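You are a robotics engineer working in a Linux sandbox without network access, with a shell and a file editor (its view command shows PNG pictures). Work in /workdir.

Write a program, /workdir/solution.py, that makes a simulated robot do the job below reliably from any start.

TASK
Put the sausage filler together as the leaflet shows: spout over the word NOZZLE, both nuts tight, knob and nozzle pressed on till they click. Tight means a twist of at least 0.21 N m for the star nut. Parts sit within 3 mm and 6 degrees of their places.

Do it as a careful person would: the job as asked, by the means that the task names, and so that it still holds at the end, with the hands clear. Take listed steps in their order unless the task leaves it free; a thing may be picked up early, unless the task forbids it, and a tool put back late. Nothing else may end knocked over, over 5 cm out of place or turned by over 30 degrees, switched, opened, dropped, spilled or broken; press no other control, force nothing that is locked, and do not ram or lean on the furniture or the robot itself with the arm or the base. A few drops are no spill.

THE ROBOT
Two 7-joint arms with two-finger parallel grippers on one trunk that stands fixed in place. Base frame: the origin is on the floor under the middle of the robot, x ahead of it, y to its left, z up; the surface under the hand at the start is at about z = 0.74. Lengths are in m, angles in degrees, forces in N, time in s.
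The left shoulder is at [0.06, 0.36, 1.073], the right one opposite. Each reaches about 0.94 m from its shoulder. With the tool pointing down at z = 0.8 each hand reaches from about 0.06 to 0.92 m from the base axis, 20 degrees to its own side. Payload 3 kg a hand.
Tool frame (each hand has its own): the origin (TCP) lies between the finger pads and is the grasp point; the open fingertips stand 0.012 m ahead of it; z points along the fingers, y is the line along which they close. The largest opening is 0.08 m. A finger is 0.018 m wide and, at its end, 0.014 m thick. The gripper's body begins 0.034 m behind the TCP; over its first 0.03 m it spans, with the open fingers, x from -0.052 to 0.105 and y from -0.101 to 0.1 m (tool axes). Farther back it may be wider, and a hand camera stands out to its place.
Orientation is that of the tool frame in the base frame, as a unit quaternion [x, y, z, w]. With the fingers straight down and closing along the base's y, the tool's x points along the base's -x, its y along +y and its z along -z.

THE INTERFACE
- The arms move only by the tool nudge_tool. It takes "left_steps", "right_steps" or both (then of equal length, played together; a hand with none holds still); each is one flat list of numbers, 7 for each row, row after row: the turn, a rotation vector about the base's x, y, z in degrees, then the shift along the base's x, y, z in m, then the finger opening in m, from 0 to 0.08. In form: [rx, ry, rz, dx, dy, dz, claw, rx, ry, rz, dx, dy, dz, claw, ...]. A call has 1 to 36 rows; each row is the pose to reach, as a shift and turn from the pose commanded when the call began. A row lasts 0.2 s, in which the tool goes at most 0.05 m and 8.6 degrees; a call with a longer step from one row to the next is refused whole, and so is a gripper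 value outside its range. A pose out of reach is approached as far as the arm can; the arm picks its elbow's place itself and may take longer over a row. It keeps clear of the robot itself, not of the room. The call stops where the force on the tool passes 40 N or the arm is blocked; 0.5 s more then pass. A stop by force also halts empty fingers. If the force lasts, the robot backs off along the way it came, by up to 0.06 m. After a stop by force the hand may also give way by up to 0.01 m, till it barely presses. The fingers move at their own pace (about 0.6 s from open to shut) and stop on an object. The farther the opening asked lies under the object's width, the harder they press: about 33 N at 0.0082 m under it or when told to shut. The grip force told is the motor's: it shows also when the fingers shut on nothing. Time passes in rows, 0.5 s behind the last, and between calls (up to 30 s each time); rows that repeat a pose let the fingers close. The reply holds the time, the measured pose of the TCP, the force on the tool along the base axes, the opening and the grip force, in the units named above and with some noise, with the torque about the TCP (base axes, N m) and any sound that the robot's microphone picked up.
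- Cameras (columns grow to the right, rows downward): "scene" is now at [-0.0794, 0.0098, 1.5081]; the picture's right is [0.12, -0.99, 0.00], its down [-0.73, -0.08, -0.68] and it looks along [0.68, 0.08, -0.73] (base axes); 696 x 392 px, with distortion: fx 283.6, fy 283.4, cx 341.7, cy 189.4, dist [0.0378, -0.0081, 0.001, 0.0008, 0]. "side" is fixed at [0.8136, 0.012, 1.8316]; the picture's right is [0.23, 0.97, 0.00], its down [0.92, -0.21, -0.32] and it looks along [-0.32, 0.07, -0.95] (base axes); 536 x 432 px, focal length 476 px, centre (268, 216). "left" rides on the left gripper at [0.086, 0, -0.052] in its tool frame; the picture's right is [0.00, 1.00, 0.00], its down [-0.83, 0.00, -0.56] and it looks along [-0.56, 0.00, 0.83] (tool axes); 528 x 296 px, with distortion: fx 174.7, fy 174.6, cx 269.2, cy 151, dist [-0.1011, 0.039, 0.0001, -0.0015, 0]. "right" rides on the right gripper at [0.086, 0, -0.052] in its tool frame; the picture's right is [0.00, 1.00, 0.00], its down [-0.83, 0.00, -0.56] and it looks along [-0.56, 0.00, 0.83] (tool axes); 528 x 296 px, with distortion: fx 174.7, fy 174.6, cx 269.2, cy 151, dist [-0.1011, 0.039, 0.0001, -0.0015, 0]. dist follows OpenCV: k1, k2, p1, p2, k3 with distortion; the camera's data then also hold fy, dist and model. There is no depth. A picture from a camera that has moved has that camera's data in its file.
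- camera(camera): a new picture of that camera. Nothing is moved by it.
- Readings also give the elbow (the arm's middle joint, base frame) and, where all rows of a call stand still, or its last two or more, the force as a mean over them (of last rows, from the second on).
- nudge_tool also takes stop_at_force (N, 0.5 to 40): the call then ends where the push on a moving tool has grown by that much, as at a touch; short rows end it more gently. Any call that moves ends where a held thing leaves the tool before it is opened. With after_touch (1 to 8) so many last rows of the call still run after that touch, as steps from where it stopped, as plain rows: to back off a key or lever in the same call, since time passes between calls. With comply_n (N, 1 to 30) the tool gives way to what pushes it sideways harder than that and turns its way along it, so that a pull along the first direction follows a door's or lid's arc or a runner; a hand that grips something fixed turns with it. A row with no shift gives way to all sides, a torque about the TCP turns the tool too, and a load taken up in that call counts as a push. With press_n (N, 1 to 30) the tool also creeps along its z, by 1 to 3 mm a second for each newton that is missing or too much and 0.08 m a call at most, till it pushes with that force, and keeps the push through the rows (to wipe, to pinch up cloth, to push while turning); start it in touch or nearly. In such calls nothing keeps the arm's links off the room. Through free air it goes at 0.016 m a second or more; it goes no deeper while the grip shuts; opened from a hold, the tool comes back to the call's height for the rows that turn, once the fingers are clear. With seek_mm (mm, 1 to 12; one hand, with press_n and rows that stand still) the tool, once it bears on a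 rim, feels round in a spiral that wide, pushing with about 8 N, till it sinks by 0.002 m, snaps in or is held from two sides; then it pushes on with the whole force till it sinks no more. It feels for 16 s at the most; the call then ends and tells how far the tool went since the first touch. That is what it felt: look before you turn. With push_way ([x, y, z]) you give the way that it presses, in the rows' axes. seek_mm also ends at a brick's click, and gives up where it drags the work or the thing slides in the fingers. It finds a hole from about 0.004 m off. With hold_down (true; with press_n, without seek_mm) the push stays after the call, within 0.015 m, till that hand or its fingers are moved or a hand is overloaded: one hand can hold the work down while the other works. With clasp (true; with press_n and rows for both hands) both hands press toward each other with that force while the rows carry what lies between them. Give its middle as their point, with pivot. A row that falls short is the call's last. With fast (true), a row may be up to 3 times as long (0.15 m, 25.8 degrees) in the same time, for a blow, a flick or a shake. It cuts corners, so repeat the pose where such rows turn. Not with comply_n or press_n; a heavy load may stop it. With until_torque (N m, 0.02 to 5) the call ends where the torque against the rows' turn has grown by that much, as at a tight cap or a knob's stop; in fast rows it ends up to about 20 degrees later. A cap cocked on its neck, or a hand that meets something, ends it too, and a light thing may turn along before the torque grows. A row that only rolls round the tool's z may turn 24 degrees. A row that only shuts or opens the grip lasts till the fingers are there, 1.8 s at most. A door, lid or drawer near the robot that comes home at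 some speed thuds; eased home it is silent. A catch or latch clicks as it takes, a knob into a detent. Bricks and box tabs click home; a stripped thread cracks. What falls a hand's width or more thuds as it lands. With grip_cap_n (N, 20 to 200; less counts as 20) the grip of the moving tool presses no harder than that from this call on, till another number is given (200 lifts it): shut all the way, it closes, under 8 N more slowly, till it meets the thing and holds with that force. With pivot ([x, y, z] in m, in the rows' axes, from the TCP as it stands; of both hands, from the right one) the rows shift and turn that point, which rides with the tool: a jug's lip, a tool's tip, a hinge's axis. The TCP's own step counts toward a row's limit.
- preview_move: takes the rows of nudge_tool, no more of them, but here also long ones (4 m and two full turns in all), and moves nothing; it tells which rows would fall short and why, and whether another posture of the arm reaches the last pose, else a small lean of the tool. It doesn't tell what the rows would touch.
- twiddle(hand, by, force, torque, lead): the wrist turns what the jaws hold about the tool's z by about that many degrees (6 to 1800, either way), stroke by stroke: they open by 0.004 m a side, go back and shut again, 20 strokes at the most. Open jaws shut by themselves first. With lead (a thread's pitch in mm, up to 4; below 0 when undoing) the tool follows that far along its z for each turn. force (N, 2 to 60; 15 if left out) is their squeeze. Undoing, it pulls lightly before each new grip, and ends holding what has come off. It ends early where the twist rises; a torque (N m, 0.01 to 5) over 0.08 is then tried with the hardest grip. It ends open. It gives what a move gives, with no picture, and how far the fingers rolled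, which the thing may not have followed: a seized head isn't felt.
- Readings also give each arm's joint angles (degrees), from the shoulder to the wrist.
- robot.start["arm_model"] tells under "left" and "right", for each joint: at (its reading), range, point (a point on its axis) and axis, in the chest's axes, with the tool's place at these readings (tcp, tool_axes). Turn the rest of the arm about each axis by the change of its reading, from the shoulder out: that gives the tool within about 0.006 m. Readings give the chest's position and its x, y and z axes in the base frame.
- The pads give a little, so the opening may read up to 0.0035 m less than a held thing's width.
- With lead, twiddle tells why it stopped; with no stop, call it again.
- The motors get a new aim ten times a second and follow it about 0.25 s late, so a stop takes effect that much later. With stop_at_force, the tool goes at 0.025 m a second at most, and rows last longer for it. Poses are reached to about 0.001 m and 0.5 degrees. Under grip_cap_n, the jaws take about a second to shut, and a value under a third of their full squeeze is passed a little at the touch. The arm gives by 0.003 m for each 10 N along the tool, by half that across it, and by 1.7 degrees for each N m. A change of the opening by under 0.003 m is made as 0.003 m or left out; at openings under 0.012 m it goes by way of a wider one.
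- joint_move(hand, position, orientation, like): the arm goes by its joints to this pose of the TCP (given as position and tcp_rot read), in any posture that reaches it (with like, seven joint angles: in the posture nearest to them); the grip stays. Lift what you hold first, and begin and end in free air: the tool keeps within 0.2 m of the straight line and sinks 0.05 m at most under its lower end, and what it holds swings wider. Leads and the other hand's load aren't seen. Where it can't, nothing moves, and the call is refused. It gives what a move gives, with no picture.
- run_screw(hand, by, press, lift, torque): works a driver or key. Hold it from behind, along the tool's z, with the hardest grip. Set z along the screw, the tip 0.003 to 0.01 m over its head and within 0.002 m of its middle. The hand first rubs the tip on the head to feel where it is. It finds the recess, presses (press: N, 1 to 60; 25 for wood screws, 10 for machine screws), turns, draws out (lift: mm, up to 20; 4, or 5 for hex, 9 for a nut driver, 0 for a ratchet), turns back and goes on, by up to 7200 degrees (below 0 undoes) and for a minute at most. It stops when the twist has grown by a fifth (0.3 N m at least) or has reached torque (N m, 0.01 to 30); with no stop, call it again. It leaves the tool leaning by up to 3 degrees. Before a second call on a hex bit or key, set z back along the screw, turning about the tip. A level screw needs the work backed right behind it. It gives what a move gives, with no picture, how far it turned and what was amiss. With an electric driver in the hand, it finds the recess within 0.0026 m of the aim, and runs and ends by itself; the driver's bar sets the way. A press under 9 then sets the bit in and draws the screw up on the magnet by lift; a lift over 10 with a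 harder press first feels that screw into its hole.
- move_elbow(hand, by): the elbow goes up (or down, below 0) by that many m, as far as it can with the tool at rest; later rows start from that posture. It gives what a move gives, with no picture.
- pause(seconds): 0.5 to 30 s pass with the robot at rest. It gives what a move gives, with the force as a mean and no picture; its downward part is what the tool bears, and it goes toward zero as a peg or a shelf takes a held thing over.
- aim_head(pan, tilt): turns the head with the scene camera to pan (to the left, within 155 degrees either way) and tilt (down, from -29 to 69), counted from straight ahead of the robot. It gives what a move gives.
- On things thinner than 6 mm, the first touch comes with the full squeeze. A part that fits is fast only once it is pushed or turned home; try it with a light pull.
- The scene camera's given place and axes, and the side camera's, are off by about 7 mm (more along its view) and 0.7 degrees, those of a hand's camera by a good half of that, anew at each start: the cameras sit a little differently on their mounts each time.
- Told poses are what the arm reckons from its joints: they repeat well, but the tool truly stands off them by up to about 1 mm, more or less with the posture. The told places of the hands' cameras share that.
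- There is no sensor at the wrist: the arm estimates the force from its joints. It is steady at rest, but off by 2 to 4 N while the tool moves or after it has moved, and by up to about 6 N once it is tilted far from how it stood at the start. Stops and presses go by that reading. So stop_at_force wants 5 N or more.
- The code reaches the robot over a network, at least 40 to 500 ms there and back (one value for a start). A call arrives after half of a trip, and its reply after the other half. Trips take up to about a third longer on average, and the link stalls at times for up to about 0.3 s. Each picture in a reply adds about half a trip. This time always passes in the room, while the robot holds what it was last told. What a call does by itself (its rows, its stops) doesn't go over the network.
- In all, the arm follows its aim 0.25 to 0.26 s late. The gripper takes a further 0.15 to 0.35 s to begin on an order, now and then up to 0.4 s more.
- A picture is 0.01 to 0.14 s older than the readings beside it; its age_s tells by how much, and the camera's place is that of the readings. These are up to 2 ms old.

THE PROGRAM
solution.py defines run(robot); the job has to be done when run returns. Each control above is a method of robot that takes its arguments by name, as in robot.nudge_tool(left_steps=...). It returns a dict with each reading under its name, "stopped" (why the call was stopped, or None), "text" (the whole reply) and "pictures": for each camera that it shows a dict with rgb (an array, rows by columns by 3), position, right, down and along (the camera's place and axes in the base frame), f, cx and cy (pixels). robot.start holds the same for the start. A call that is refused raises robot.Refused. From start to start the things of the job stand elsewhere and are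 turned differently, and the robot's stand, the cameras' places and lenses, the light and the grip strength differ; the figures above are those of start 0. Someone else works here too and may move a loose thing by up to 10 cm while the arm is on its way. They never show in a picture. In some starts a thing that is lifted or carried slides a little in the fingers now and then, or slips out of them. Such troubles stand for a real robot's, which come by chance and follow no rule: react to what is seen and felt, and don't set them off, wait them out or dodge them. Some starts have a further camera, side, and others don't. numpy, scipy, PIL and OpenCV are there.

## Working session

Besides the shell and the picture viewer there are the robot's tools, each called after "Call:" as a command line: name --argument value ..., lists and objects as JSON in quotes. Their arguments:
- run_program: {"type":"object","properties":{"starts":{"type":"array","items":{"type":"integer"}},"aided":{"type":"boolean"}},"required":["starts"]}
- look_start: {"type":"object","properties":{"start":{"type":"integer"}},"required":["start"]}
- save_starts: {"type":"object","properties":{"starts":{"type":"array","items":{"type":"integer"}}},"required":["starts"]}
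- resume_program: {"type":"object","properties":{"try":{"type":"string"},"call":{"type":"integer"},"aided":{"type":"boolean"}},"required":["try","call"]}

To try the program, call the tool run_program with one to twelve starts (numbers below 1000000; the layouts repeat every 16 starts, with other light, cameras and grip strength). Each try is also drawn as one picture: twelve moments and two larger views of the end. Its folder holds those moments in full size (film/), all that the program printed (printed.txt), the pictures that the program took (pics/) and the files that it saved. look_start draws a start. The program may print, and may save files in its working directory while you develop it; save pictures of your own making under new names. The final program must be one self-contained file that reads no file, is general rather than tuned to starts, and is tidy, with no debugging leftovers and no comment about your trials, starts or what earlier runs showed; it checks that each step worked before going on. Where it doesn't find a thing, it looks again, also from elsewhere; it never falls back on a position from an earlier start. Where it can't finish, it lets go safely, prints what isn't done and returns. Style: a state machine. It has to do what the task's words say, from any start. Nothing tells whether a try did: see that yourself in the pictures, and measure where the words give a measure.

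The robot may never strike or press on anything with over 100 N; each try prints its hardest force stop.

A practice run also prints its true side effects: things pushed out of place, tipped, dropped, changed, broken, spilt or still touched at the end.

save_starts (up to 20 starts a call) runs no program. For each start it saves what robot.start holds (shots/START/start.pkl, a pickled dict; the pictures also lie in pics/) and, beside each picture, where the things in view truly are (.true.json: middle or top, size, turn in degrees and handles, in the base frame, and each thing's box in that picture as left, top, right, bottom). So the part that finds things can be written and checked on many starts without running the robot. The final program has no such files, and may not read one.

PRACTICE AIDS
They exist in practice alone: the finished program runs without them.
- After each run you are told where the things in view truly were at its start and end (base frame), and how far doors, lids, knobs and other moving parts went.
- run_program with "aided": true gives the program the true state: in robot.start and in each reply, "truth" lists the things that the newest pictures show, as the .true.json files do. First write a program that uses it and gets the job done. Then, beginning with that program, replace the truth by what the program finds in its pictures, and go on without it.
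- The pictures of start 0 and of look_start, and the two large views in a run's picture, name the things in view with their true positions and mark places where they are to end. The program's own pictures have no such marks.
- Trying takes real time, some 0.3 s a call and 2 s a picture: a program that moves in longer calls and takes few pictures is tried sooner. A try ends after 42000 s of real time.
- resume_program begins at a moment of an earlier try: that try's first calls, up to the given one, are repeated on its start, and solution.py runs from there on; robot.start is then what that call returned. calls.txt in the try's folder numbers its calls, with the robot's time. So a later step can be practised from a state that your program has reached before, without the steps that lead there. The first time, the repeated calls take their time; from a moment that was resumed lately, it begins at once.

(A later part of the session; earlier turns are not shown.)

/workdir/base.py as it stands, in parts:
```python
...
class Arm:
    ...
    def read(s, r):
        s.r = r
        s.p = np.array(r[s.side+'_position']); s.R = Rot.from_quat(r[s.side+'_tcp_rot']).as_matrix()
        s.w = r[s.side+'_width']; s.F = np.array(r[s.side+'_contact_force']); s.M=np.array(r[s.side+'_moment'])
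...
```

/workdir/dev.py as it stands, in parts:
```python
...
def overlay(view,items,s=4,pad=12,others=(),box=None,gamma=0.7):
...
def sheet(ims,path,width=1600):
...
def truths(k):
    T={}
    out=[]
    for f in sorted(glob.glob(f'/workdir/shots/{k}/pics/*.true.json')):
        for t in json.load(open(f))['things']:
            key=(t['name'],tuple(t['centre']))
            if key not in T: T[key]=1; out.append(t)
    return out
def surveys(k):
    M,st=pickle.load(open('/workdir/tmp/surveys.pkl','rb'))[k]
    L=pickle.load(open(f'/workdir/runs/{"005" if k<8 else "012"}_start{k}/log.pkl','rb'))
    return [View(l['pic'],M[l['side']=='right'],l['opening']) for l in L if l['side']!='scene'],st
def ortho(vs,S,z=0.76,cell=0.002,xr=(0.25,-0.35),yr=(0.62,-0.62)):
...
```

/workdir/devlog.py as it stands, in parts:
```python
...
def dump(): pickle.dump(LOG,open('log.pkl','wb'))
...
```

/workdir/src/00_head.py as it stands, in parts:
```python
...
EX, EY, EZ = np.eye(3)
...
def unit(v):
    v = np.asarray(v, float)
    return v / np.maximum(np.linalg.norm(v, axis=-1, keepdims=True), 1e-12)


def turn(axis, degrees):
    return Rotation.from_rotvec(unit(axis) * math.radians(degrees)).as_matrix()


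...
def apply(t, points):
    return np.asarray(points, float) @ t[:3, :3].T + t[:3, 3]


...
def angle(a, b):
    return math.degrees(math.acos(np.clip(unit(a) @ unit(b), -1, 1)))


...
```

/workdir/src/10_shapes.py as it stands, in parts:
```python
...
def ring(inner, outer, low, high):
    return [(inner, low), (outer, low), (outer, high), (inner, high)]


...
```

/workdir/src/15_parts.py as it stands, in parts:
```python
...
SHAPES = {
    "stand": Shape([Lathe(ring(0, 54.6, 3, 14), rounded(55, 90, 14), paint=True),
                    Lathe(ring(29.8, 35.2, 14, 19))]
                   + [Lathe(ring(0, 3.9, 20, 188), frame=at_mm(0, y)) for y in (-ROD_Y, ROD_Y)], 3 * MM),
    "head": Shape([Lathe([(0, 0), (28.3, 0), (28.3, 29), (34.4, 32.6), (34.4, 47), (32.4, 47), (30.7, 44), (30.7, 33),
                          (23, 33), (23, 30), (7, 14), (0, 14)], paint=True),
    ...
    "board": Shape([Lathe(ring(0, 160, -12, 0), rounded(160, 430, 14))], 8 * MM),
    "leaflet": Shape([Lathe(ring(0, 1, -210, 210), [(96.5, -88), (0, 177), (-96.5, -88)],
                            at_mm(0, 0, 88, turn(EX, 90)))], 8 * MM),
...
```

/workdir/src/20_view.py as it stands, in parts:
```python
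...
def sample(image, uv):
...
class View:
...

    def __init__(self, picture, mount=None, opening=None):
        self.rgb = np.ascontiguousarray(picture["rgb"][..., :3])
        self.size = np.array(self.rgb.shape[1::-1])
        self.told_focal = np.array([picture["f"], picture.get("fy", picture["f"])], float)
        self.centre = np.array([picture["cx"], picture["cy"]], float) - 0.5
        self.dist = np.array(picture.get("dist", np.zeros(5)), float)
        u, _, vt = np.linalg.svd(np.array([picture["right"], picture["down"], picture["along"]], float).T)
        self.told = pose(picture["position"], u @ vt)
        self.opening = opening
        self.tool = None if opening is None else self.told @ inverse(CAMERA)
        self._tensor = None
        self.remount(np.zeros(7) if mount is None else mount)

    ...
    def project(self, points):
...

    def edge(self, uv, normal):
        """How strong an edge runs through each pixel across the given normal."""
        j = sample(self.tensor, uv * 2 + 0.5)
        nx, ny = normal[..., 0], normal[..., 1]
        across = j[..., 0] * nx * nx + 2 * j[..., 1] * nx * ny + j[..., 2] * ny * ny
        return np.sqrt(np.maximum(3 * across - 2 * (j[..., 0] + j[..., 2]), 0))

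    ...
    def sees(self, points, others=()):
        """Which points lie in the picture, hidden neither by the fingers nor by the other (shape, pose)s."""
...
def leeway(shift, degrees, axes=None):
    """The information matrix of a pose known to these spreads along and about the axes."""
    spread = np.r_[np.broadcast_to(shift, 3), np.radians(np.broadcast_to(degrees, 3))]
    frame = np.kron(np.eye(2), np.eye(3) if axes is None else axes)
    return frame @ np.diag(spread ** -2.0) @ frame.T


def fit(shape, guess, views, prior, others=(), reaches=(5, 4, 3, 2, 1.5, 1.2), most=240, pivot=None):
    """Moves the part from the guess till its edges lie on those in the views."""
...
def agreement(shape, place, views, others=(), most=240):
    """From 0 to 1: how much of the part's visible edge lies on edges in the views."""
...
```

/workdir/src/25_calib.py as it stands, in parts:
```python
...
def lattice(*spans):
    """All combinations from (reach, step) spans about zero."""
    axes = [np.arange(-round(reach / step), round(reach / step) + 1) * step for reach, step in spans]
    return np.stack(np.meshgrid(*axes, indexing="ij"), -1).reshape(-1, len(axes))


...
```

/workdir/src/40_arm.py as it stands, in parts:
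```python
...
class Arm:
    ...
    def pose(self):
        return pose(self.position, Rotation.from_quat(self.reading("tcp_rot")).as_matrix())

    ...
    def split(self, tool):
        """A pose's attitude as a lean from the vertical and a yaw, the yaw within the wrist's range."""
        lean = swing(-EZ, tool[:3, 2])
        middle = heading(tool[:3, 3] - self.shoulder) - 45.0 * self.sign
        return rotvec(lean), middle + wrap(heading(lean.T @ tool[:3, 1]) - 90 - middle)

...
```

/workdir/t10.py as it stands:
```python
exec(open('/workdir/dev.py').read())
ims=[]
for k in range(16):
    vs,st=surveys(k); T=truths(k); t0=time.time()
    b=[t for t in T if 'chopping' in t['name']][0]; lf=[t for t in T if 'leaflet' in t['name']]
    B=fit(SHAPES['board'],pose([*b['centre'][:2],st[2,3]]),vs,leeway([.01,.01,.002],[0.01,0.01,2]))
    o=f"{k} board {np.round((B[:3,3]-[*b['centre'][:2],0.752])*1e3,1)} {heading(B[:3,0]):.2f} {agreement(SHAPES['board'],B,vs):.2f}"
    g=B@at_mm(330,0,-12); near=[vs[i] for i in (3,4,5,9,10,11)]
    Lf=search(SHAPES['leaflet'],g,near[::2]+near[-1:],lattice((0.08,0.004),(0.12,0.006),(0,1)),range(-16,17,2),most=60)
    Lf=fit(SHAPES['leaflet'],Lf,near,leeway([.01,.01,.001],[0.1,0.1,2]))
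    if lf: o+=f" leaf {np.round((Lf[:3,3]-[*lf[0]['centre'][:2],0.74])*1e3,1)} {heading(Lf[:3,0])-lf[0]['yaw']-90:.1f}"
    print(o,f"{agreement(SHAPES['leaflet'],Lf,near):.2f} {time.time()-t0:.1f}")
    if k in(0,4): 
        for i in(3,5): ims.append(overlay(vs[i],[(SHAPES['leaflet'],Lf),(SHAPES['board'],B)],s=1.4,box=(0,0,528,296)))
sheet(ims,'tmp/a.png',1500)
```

View /workdir/tmp/a.png

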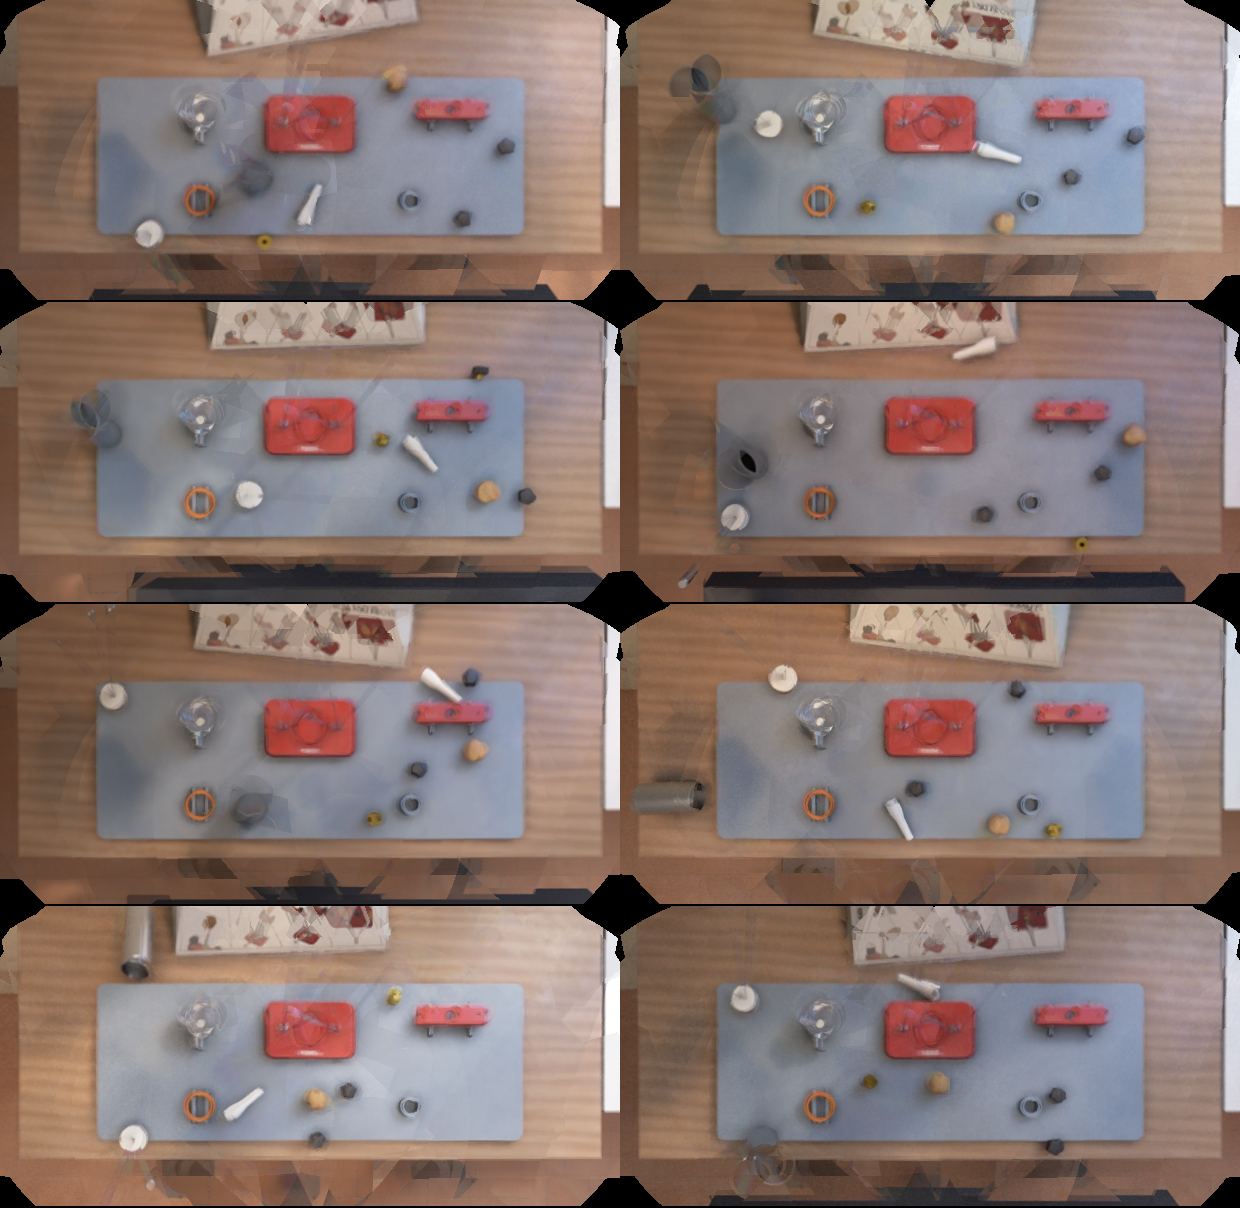

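```bash
cd /workdir && sed -i "s/M\[l\['side'\]=='right'\]/M[int(l['side']=='right')]/" dev.py && python3 - <<'E'
s=open('/workdir/src/15_parts.py').read()
s=s.replace("ring(0, 1, -210, 210), [(96.5, -88), (0, 177), (-96.5, -88)]","ring(0, 100, -210, 210), [(0.965, -0.88), (0, 1.77), (-0.965, -0.88)]")
open('/workdir/src/15_parts.py','w').write(s)
E
python3 t10.py
```

```text
0 board [ 0.6 -1.3 -2.4] 0.01 0.66 leaf [ 2.8 -1.5  0.2] 0.0 0.57 0.6
1 board [ 0.1 -1.1 -2.2] -0.00 0.60 leaf [2.9 0.4 0.3] 0.3 0.57 0.6
2 board [ 0.1 -1.3 -2. ] -0.05 0.67 leaf [ 2.8 -1.6  0.4] -0.4 0.54 0.6
3 board [ 1.4  1.3 -1.9] 0.04 0.63 leaf [5.  0.8 0.4] 0.3 0.54 0.6
4 board [ 0.3 -0.1 -2.4] 0.09 0.60 0.54 0.6
5 board [ 0.5  0.2 -1.9] 0.03 0.60 leaf [ 3.  -1.1 -0. ] 0.2 0.58 0.6
6 board [-0.3  1.4 -1.9] -0.01 0.63 0.51 0.6
7 board [-1.4 -0.1 -2. ] 0.10 0.55 leaf [ 0.9  0.7 -1. ] -0.4 0.57 0.6
8 board [-0.  -0.8 -1.7] -0.11 0.59 leaf [ 2.6 -0.4  0.3] -0.0 0.54 0.6
9 board [ 0.2  0.5 -2.1] 0.07 0.62 leaf [ 2.8 -0.3 -0.1] 0.7 0.60 0.6
10 board [-0.2  0.7 -2.1] 0.04 0.65 leaf [ 2.1  0.4 -0.2] -0.2 0.57 0.6
11 board [ 0.   0.5 -1.9] -0.00 0.63 leaf [ 3.5  0.7 -0.1] -0.3 0.48 0.6
12 board [-0.5  0.6 -2. ] 0.04 0.62 leaf [2.1 0.3 0.1] 0.4 0.56 0.6
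13 board [ 0.6  0.1 -2.3] -0.02 0.63 leaf [ 3.2 -0.7 -0.2] -0.2 0.54 0.6
14 board [-0.5 -0.3 -2.7] -0.05 0.64 0.58 0.5
15 board [-0.2  0.8 -2.5] 0.01 0.63 leaf [ 2.5  0.7 -0.6] 0.0 0.58 0.6
```

```bash
cd /workdir && python3 - <<'E'
s=open('src/20_view.py').read()
s=s.replace("def __init__(self, picture, mount=None, opening=None):","def __init__(self, picture, mount=None, opening=None, grey=(0.0, 0.0, 0.0)):")
s=s.replace("        self.opening = opening\n","        self.opening, self.grey = opening, np.array(grey, np.float32)\n")
s=s.replace('''    def edge(self, uv, normal):''','''    def tones(self, points):
        """The colours at these points: log brightness, log red to green and log blue to green, less the grey's."""
        r, g, b = np.moveaxis(sample(self.rgb, self.project(points)).astype(np.float32) + 8, -1, 0)
        return np.log(np.stack([(r + g + b) / 3, r / g, b / g], -1)) - self.grey

    def edge(self, uv, normal):''')
open('src/20_view.py','w').write(s)
E
cat > t11.py <<'E'
exec(open('/workdir/dev.py').read())
RESTS={"head":(0,),"ring":(0,),"barrel":(0,90),"plunger":(0,),"bar":(0,),"bush":(0,90),"nut":(0,60,90),"knob":(0,60),"nozzle":(95,)}
res={}; stats={}; ims=[]
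for k in range(16):
    vs,st=surveys(k); T=truths(k); b=[t for t in T if 'chopping' in t['name']][0]; B=pose([*b['centre'][:2],st[2,3]])
    pts=apply(B,lattice((0.14,0.02),(0.4,0.02),(0,1)))
    for g in (vs[:6],vs[6:]):
        grey=np.median(np.vstack([v.tones(pts[v.sees(pts)]) for v in g]),0)
        for v in g: v.grey=grey
    res[k]=[]
    for t in T:
        kind=t['name'].split()[-1]
        if kind not in RESTS: continue
        sh=SHAPES[kind]; c=np.array(t['centre'])+[0,0,st[2,3]-0.752]; near=sorted(vs,key=lambda v:np.linalg.norm(v.eye-c))[:5]
        tilt=0 if kind=='head' else t['tilt']; best=(-1,None)
        for hd in ([0] if kind=='head' else [0] if kind=='bar' else range(0,72,12) if tilt<3 and kind=='nut' else [0] if tilt<3 else range(0,360,15)):
            R=turn(EZ,hd)@turn(EY,tilt)@turn(EZ,180 if kind=='nut' else 0); g=pose(c-R@sh.middle,R)
            p=fit(sh,g,near,leeway(.0015,[2,2,6]),[(SHAPES['stand'],st)],reaches=(3,2,1.5),most=100); a=agreement(sh,p,near,[(SHAPES['stand'],st)])
            if a>best[0]: best=(a,p)
        a,p=best; res[k].append((kind,p,a)); to=[]
        for v in near:
            P=apply(p,sh.painted[:,:3]); N=sh.painted[:,3:]@p[:3,:3].T; ok=(np.sum(N*unit(v.eye-P),1)>0.3)&v.sees(P,[(sh,p),(SHAPES['stand'],st)])
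            if ok.sum()>3: to.append(np.median(v.tones(P[ok]),0))
        stats.setdefault(kind,[]).append([*np.median(to,0),a])
        if tilt>3 and kind!='nozzle': ims.append(overlay(near[0],[(sh,p)],s=200)); ims.append(overlay(near[2],[(sh,p)],s=200)); print(k,kind,tilt,round(angle(p[:3,2],EZ)),round(a,2),round((apply(p,sh.cloud)[:,2].min()-st[2,3])*1e3,1))
    for name,P in (('table',apply(B,[[0.2,0.35,-0.012],[0.2,-0.35,-0.012],[0,0.5,-0.012],[0,-0.5,-0.012]])),): stats.setdefault(name,[]).append([*np.median(np.vstack([v.tones(P[v.sees(P)]) for v in vs]),0),0])
for kind,s in stats.items(): s=np.array(s); print(kind,s.mean(0).round(2),s.std(0).round(2),s.min(0).round(2),s.max(0).round(2))
pickle.dump(res,open('tmp/trueposes.pkl','wb')); sheet(ims,'tmp/a.png',1400)
E
time python3 t11.py
```

```text
2 bush 90 90 0.51 -12.5
5 nut 59 61 0.41 -14.0
6 barrel 90 92 0.42 -14.8
6 nut 90 89 0.49 -13.3
7 knob 60 60 0.38 -11.6
8 bush 6 5 0.52 -12.6
10 nut 62 61 0.55 -13.6
11 bush 5 5 0.54 -13.4
13 barrel 90 90 0.53 -14.2
14 barrel 90 91 0.49 -15.5
15 nut 11 11 0.63 -13.7
head [-0.    0.05 -0.06  0.44] [0.06 0.01 0.02 0.05] [-0.14  0.04 -0.11  0.34] [ 0.09  0.07 -0.03  0.52]
ring [-0.08  0.57 -0.57  0.73] [0.06 0.02 0.04 0.03] [-0.22  0.54 -0.64  0.62] [-0.01  0.63 -0.52  0.76]
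barrel [-0.61  0.04 -0.05  0.47] [0.13 0.06 0.07 0.05] [-0.88 -0.03 -0.2   0.37] [-0.42  0.16  0.03  0.53]
plunger [ 0.3   0.06 -0.11  0.59] [0.11 0.03 0.05 0.04] [ 0.   -0.01 -0.19  0.48] [0.45 0.11 0.01 0.65]
bar [-0.28  0.74 -0.    0.61] [0.09 0.05 0.02 0.03] [-0.5   0.65 -0.02  0.56] [-0.12  0.81  0.02  0.66]
bush [-0.23  0.25 -0.82  0.64] [0.23 0.05 0.14 0.07] [-0.63  0.1  -1.04  0.51] [ 0.31  0.32 -0.48  0.74]
nut [-0.6   0.08 -0.04  0.65] [0.12 0.03 0.05 0.07] [-0.8   0.02 -0.12  0.41] [-0.32  0.18  0.08  0.74]
knob [ 0.    0.28 -0.39  0.61] [0.07 0.03 0.06 0.08] [-0.16  0.22 -0.47  0.38] [ 0.1   0.33 -0.25  0.7 ]
nozzle [ 0.45  0.05 -0.09  0.66] [0.07 0.03 0.03 0.04] [ 0.3   0.   -0.16  0.61] [ 0.57  0.13 -0.05  0.73]
table [-0.1   0.23 -0.19  0.  ] [0.1  0.03 0.05 0.  ] [-0.27  0.18 -0.27  0.  ] [ 0.05  0.3  -0.11  0.  ]
real	0m27.702s
user	0m26.854s
sys	0m1.132s
```

View /workdir/tmp/a.png

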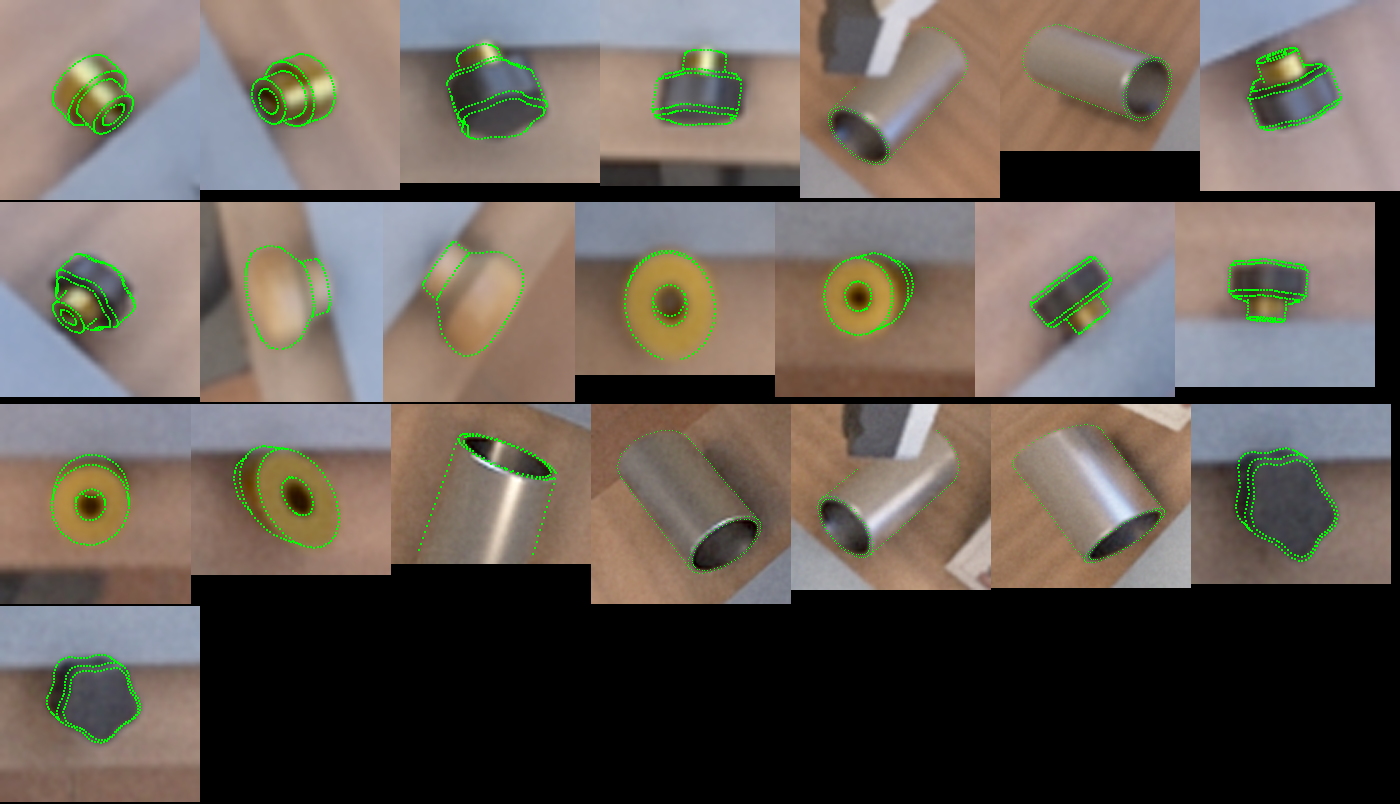

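```bash
cd /workdir && ls -la . src exp tmp runs | head -150 && wc -l src/*.py exp/*.py dev.py devlog.py
```

```text
.:
total 164
drwxr-xr-x  9 agent agent  4096 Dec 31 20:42 .
drwxr-xr-x 22 root  root   4096 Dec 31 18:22 ..
-rw-r--r--  1 agent agent  2097 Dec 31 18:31 base.py
-rwxr-xr-x  1 agent agent   199 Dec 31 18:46 build.sh
-rw-r--r--  1 agent agent  2607 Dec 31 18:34 cal0.py
-rw-r--r--  1 agent agent  4687 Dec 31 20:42 dev.py
-rw-r--r--  1 agent agent  1832 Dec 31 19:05 devlog.py
drwxr-xr-x  2 agent agent  4096 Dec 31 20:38 exp
-rw-r--r--  1 agent agent   849 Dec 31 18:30 mont.py
drwxr-xr-x  2 agent agent  4096 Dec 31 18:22 pics
drwxr-xr-x 27 agent agent  4096 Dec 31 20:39 runs
drwxr-xr-x 18 agent agent  4096 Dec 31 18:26 shots
-rw-r--r--  1 agent agent 41510 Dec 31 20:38 solution.py
drwxr-xr-x  2 agent agent  4096 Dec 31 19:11 src
drwxr-xr-x  3 agent agent  4096 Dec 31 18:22 start0
-rw-r--r--  1 agent agent   340 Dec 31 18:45 t1.py
-rw-r--r--  1 agent agent  1066 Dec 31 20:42 t10.py
-rw-r--r--  1 agent agent  2256 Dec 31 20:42 t11.py
-rw-r--r--  1 agent agent  1189 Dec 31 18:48 t2.py
-rw-r--r--  1 agent agent  3563 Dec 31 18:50 t3.py
-rw-r--r--  1 agent agent  3681 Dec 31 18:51 t3b.py
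-rw-r--r--  1 agent agent   951 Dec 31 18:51 t4.py
-rw-r--r--  1 agent agent   670 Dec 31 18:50 t5.py
-rw-r--r--  1 agent agent  1223 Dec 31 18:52 t6.py
-rw-r--r--  1 agent agent  1099 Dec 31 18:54 t7.py
-rw-r--r--  1 agent agent   654 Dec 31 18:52 t8.py
-rw-r--r--  1 agent agent   712 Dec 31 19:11 t9.py
drwxr-xr-x  2 agent agent  4096 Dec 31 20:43 tmp
-rw-r--r--  1 agent agent   286 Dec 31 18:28 up.py

exp:
total 60
drwxr-xr-x 2 agent agent 4096 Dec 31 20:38 .
drwxr-xr-x 9 agent agent 4096 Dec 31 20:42 ..
-rw-r--r-- 1 agent agent 3441 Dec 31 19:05 common.py
-rw-r--r-- 1 agent agent 2719 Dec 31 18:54 m1.py
-rw-r--r-- 1 agent agent 4692 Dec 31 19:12 m2.py
-rw-r--r-- 1 agent agent 4576 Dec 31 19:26 m3.py
-rw-r--r-- 1 agent agent 5403 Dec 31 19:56 m4.py
-rw-r--r-- 1 agent agent 5224 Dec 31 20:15 m5.py
-rw-r--r-- 1 agent agent 1005 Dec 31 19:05 probe.py
-rw-r--r-- 1 agent agent  288 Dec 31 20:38 s2.py
-rw-r--r-- 1 agent agent 1407 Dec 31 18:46 survey.py

runs:
total 108
drwxr-xr-x 27 agent agent 4096 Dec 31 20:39 .
drwxr-xr-x  9 agent agent 4096 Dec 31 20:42 ..
drwxr-xr-x  4 agent agent 4096 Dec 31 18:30 002_start0
drwxr-xr-x  4 agent agent 4096 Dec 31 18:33 003_start0
drwxr-xr-x  4 agent agent 4096 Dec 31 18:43 004_start0
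drwxr-xr-x  4 agent agent 4096 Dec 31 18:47 005_start0
drwxr-xr-x  4 agent agent 4096 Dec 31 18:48 005_start1
drwxr-xr-x  4 agent agent 4096 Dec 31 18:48 005_start2
drwxr-xr-x  4 agent agent 4096 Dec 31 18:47 005_start3
drwxr-xr-x  4 agent agent 4096 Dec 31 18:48 005_start4
drwxr-xr-x  4 agent agent 4096 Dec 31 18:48 005_start5
drwxr-xr-x  4 agent agent 4096 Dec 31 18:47 005_start6
drwxr-xr-x  4 agent agent 4096 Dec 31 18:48 005_start7
drwxr-xr-x  4 agent agent 4096 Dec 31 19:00 006_start0
drwxr-xr-x  4 agent agent 4096 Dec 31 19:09 007_start0
drwxr-xr-x  4 agent agent 4096 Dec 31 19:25 008_start0
drwxr-xr-x  4 agent agent 4096 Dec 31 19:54 009_start0
drwxr-xr-x  4 agent agent 4096 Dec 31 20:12 010_start0
drwxr-xr-x  4 agent agent 4096 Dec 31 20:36 011_start0
drwxr-xr-x  4 agent agent 4096 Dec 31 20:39 012_start10
drwxr-xr-x  4 agent agent 4096 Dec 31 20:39 012_start11
drwxr-xr-x  4 agent agent 4096 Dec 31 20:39 012_start12
drwxr-xr-x  4 agent agent 4096 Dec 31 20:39 012_start13
drwxr-xr-x  4 agent agent 4096 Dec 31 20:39 012_start14
drwxr-xr-x  4 agent agent 4096 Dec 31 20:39 012_start15
drwxr-xr-x  4 agent agent 4096 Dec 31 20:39 012_start8
drwxr-xr-x  4 agent agent 4096 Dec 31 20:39 012_start9

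src:
total 56
drwxr-xr-x 2 agent agent  4096 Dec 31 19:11 .
drwxr-xr-x 9 agent agent  4096 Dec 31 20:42 ..
-rw-r--r-- 1 agent agent  1980 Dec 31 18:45 00_head.py
-rw-r--r-- 1 agent agent  7376 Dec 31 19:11 10_shapes.py
-rw-r--r-- 1 agent agent  2134 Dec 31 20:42 15_parts.py
-rw-r--r-- 1 agent agent 10348 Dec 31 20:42 20_view.py
-rw-r--r-- 1 agent agent  5942 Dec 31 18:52 25_calib.py
-rw-r--r-- 1 agent agent  2616 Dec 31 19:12 30_scene.py
-rw-r--r-- 1 agent agent  6242 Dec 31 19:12 40_arm.py

tmp:
total 2456
drwxr-xr-x 2 agent agent   4096 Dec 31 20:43 .
drwxr-xr-x 9 agent agent   4096 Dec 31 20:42 ..
-rw-r--r-- 1 agent agent    293 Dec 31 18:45 X0.pkl
-rw-r--r-- 1 agent agent 817515 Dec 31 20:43 a.png
-rw-r--r-- 1 agent agent 682399 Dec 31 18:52 b.png
-rw-r--r-- 1 agent agent 927453 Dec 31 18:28 c.png
-rw-r--r-- 1 agent agent   3729 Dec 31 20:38 e.py
-rw-r--r-- 1 agent agent   1227 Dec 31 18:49 fing.pkl
-rw-r--r-- 1 agent agent   1269 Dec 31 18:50 fing2.pkl
-rw-r--r-- 1 agent agent   1397 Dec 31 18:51 fing3_0.02.pkl
-rw-r--r-- 1 agent agent   1397 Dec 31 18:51 fing3_1e-06.pkl
-rw-r--r-- 1 agent agent    644 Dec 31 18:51 o
-rw-r--r-- 1 agent agent   1477 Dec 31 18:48 sets.pkl
-rw-r--r-- 1 agent agent   5050 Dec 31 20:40 surveys.pkl
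-rw-r--r-- 1 agent agent  30373 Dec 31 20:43 trueposes.pkl
   83 src/00_head.py
  138 src/10_shapes.py
   34 src/15_parts.py
  197 src/20_view.py
  115 src/25_calib.py
   70 src/30_scene.py
  146 src/40_arm.py
   53 exp/common.py
   28 exp/m1.py
   49 exp/m2.py
   29 exp/m3.py
   42 exp/m4.py
   39 exp/m5.py
   14 exp/probe.py
    5 exp/s2.py
   25 exp/survey.py
   73 dev.py
   30 devlog.py
 1170 total
```

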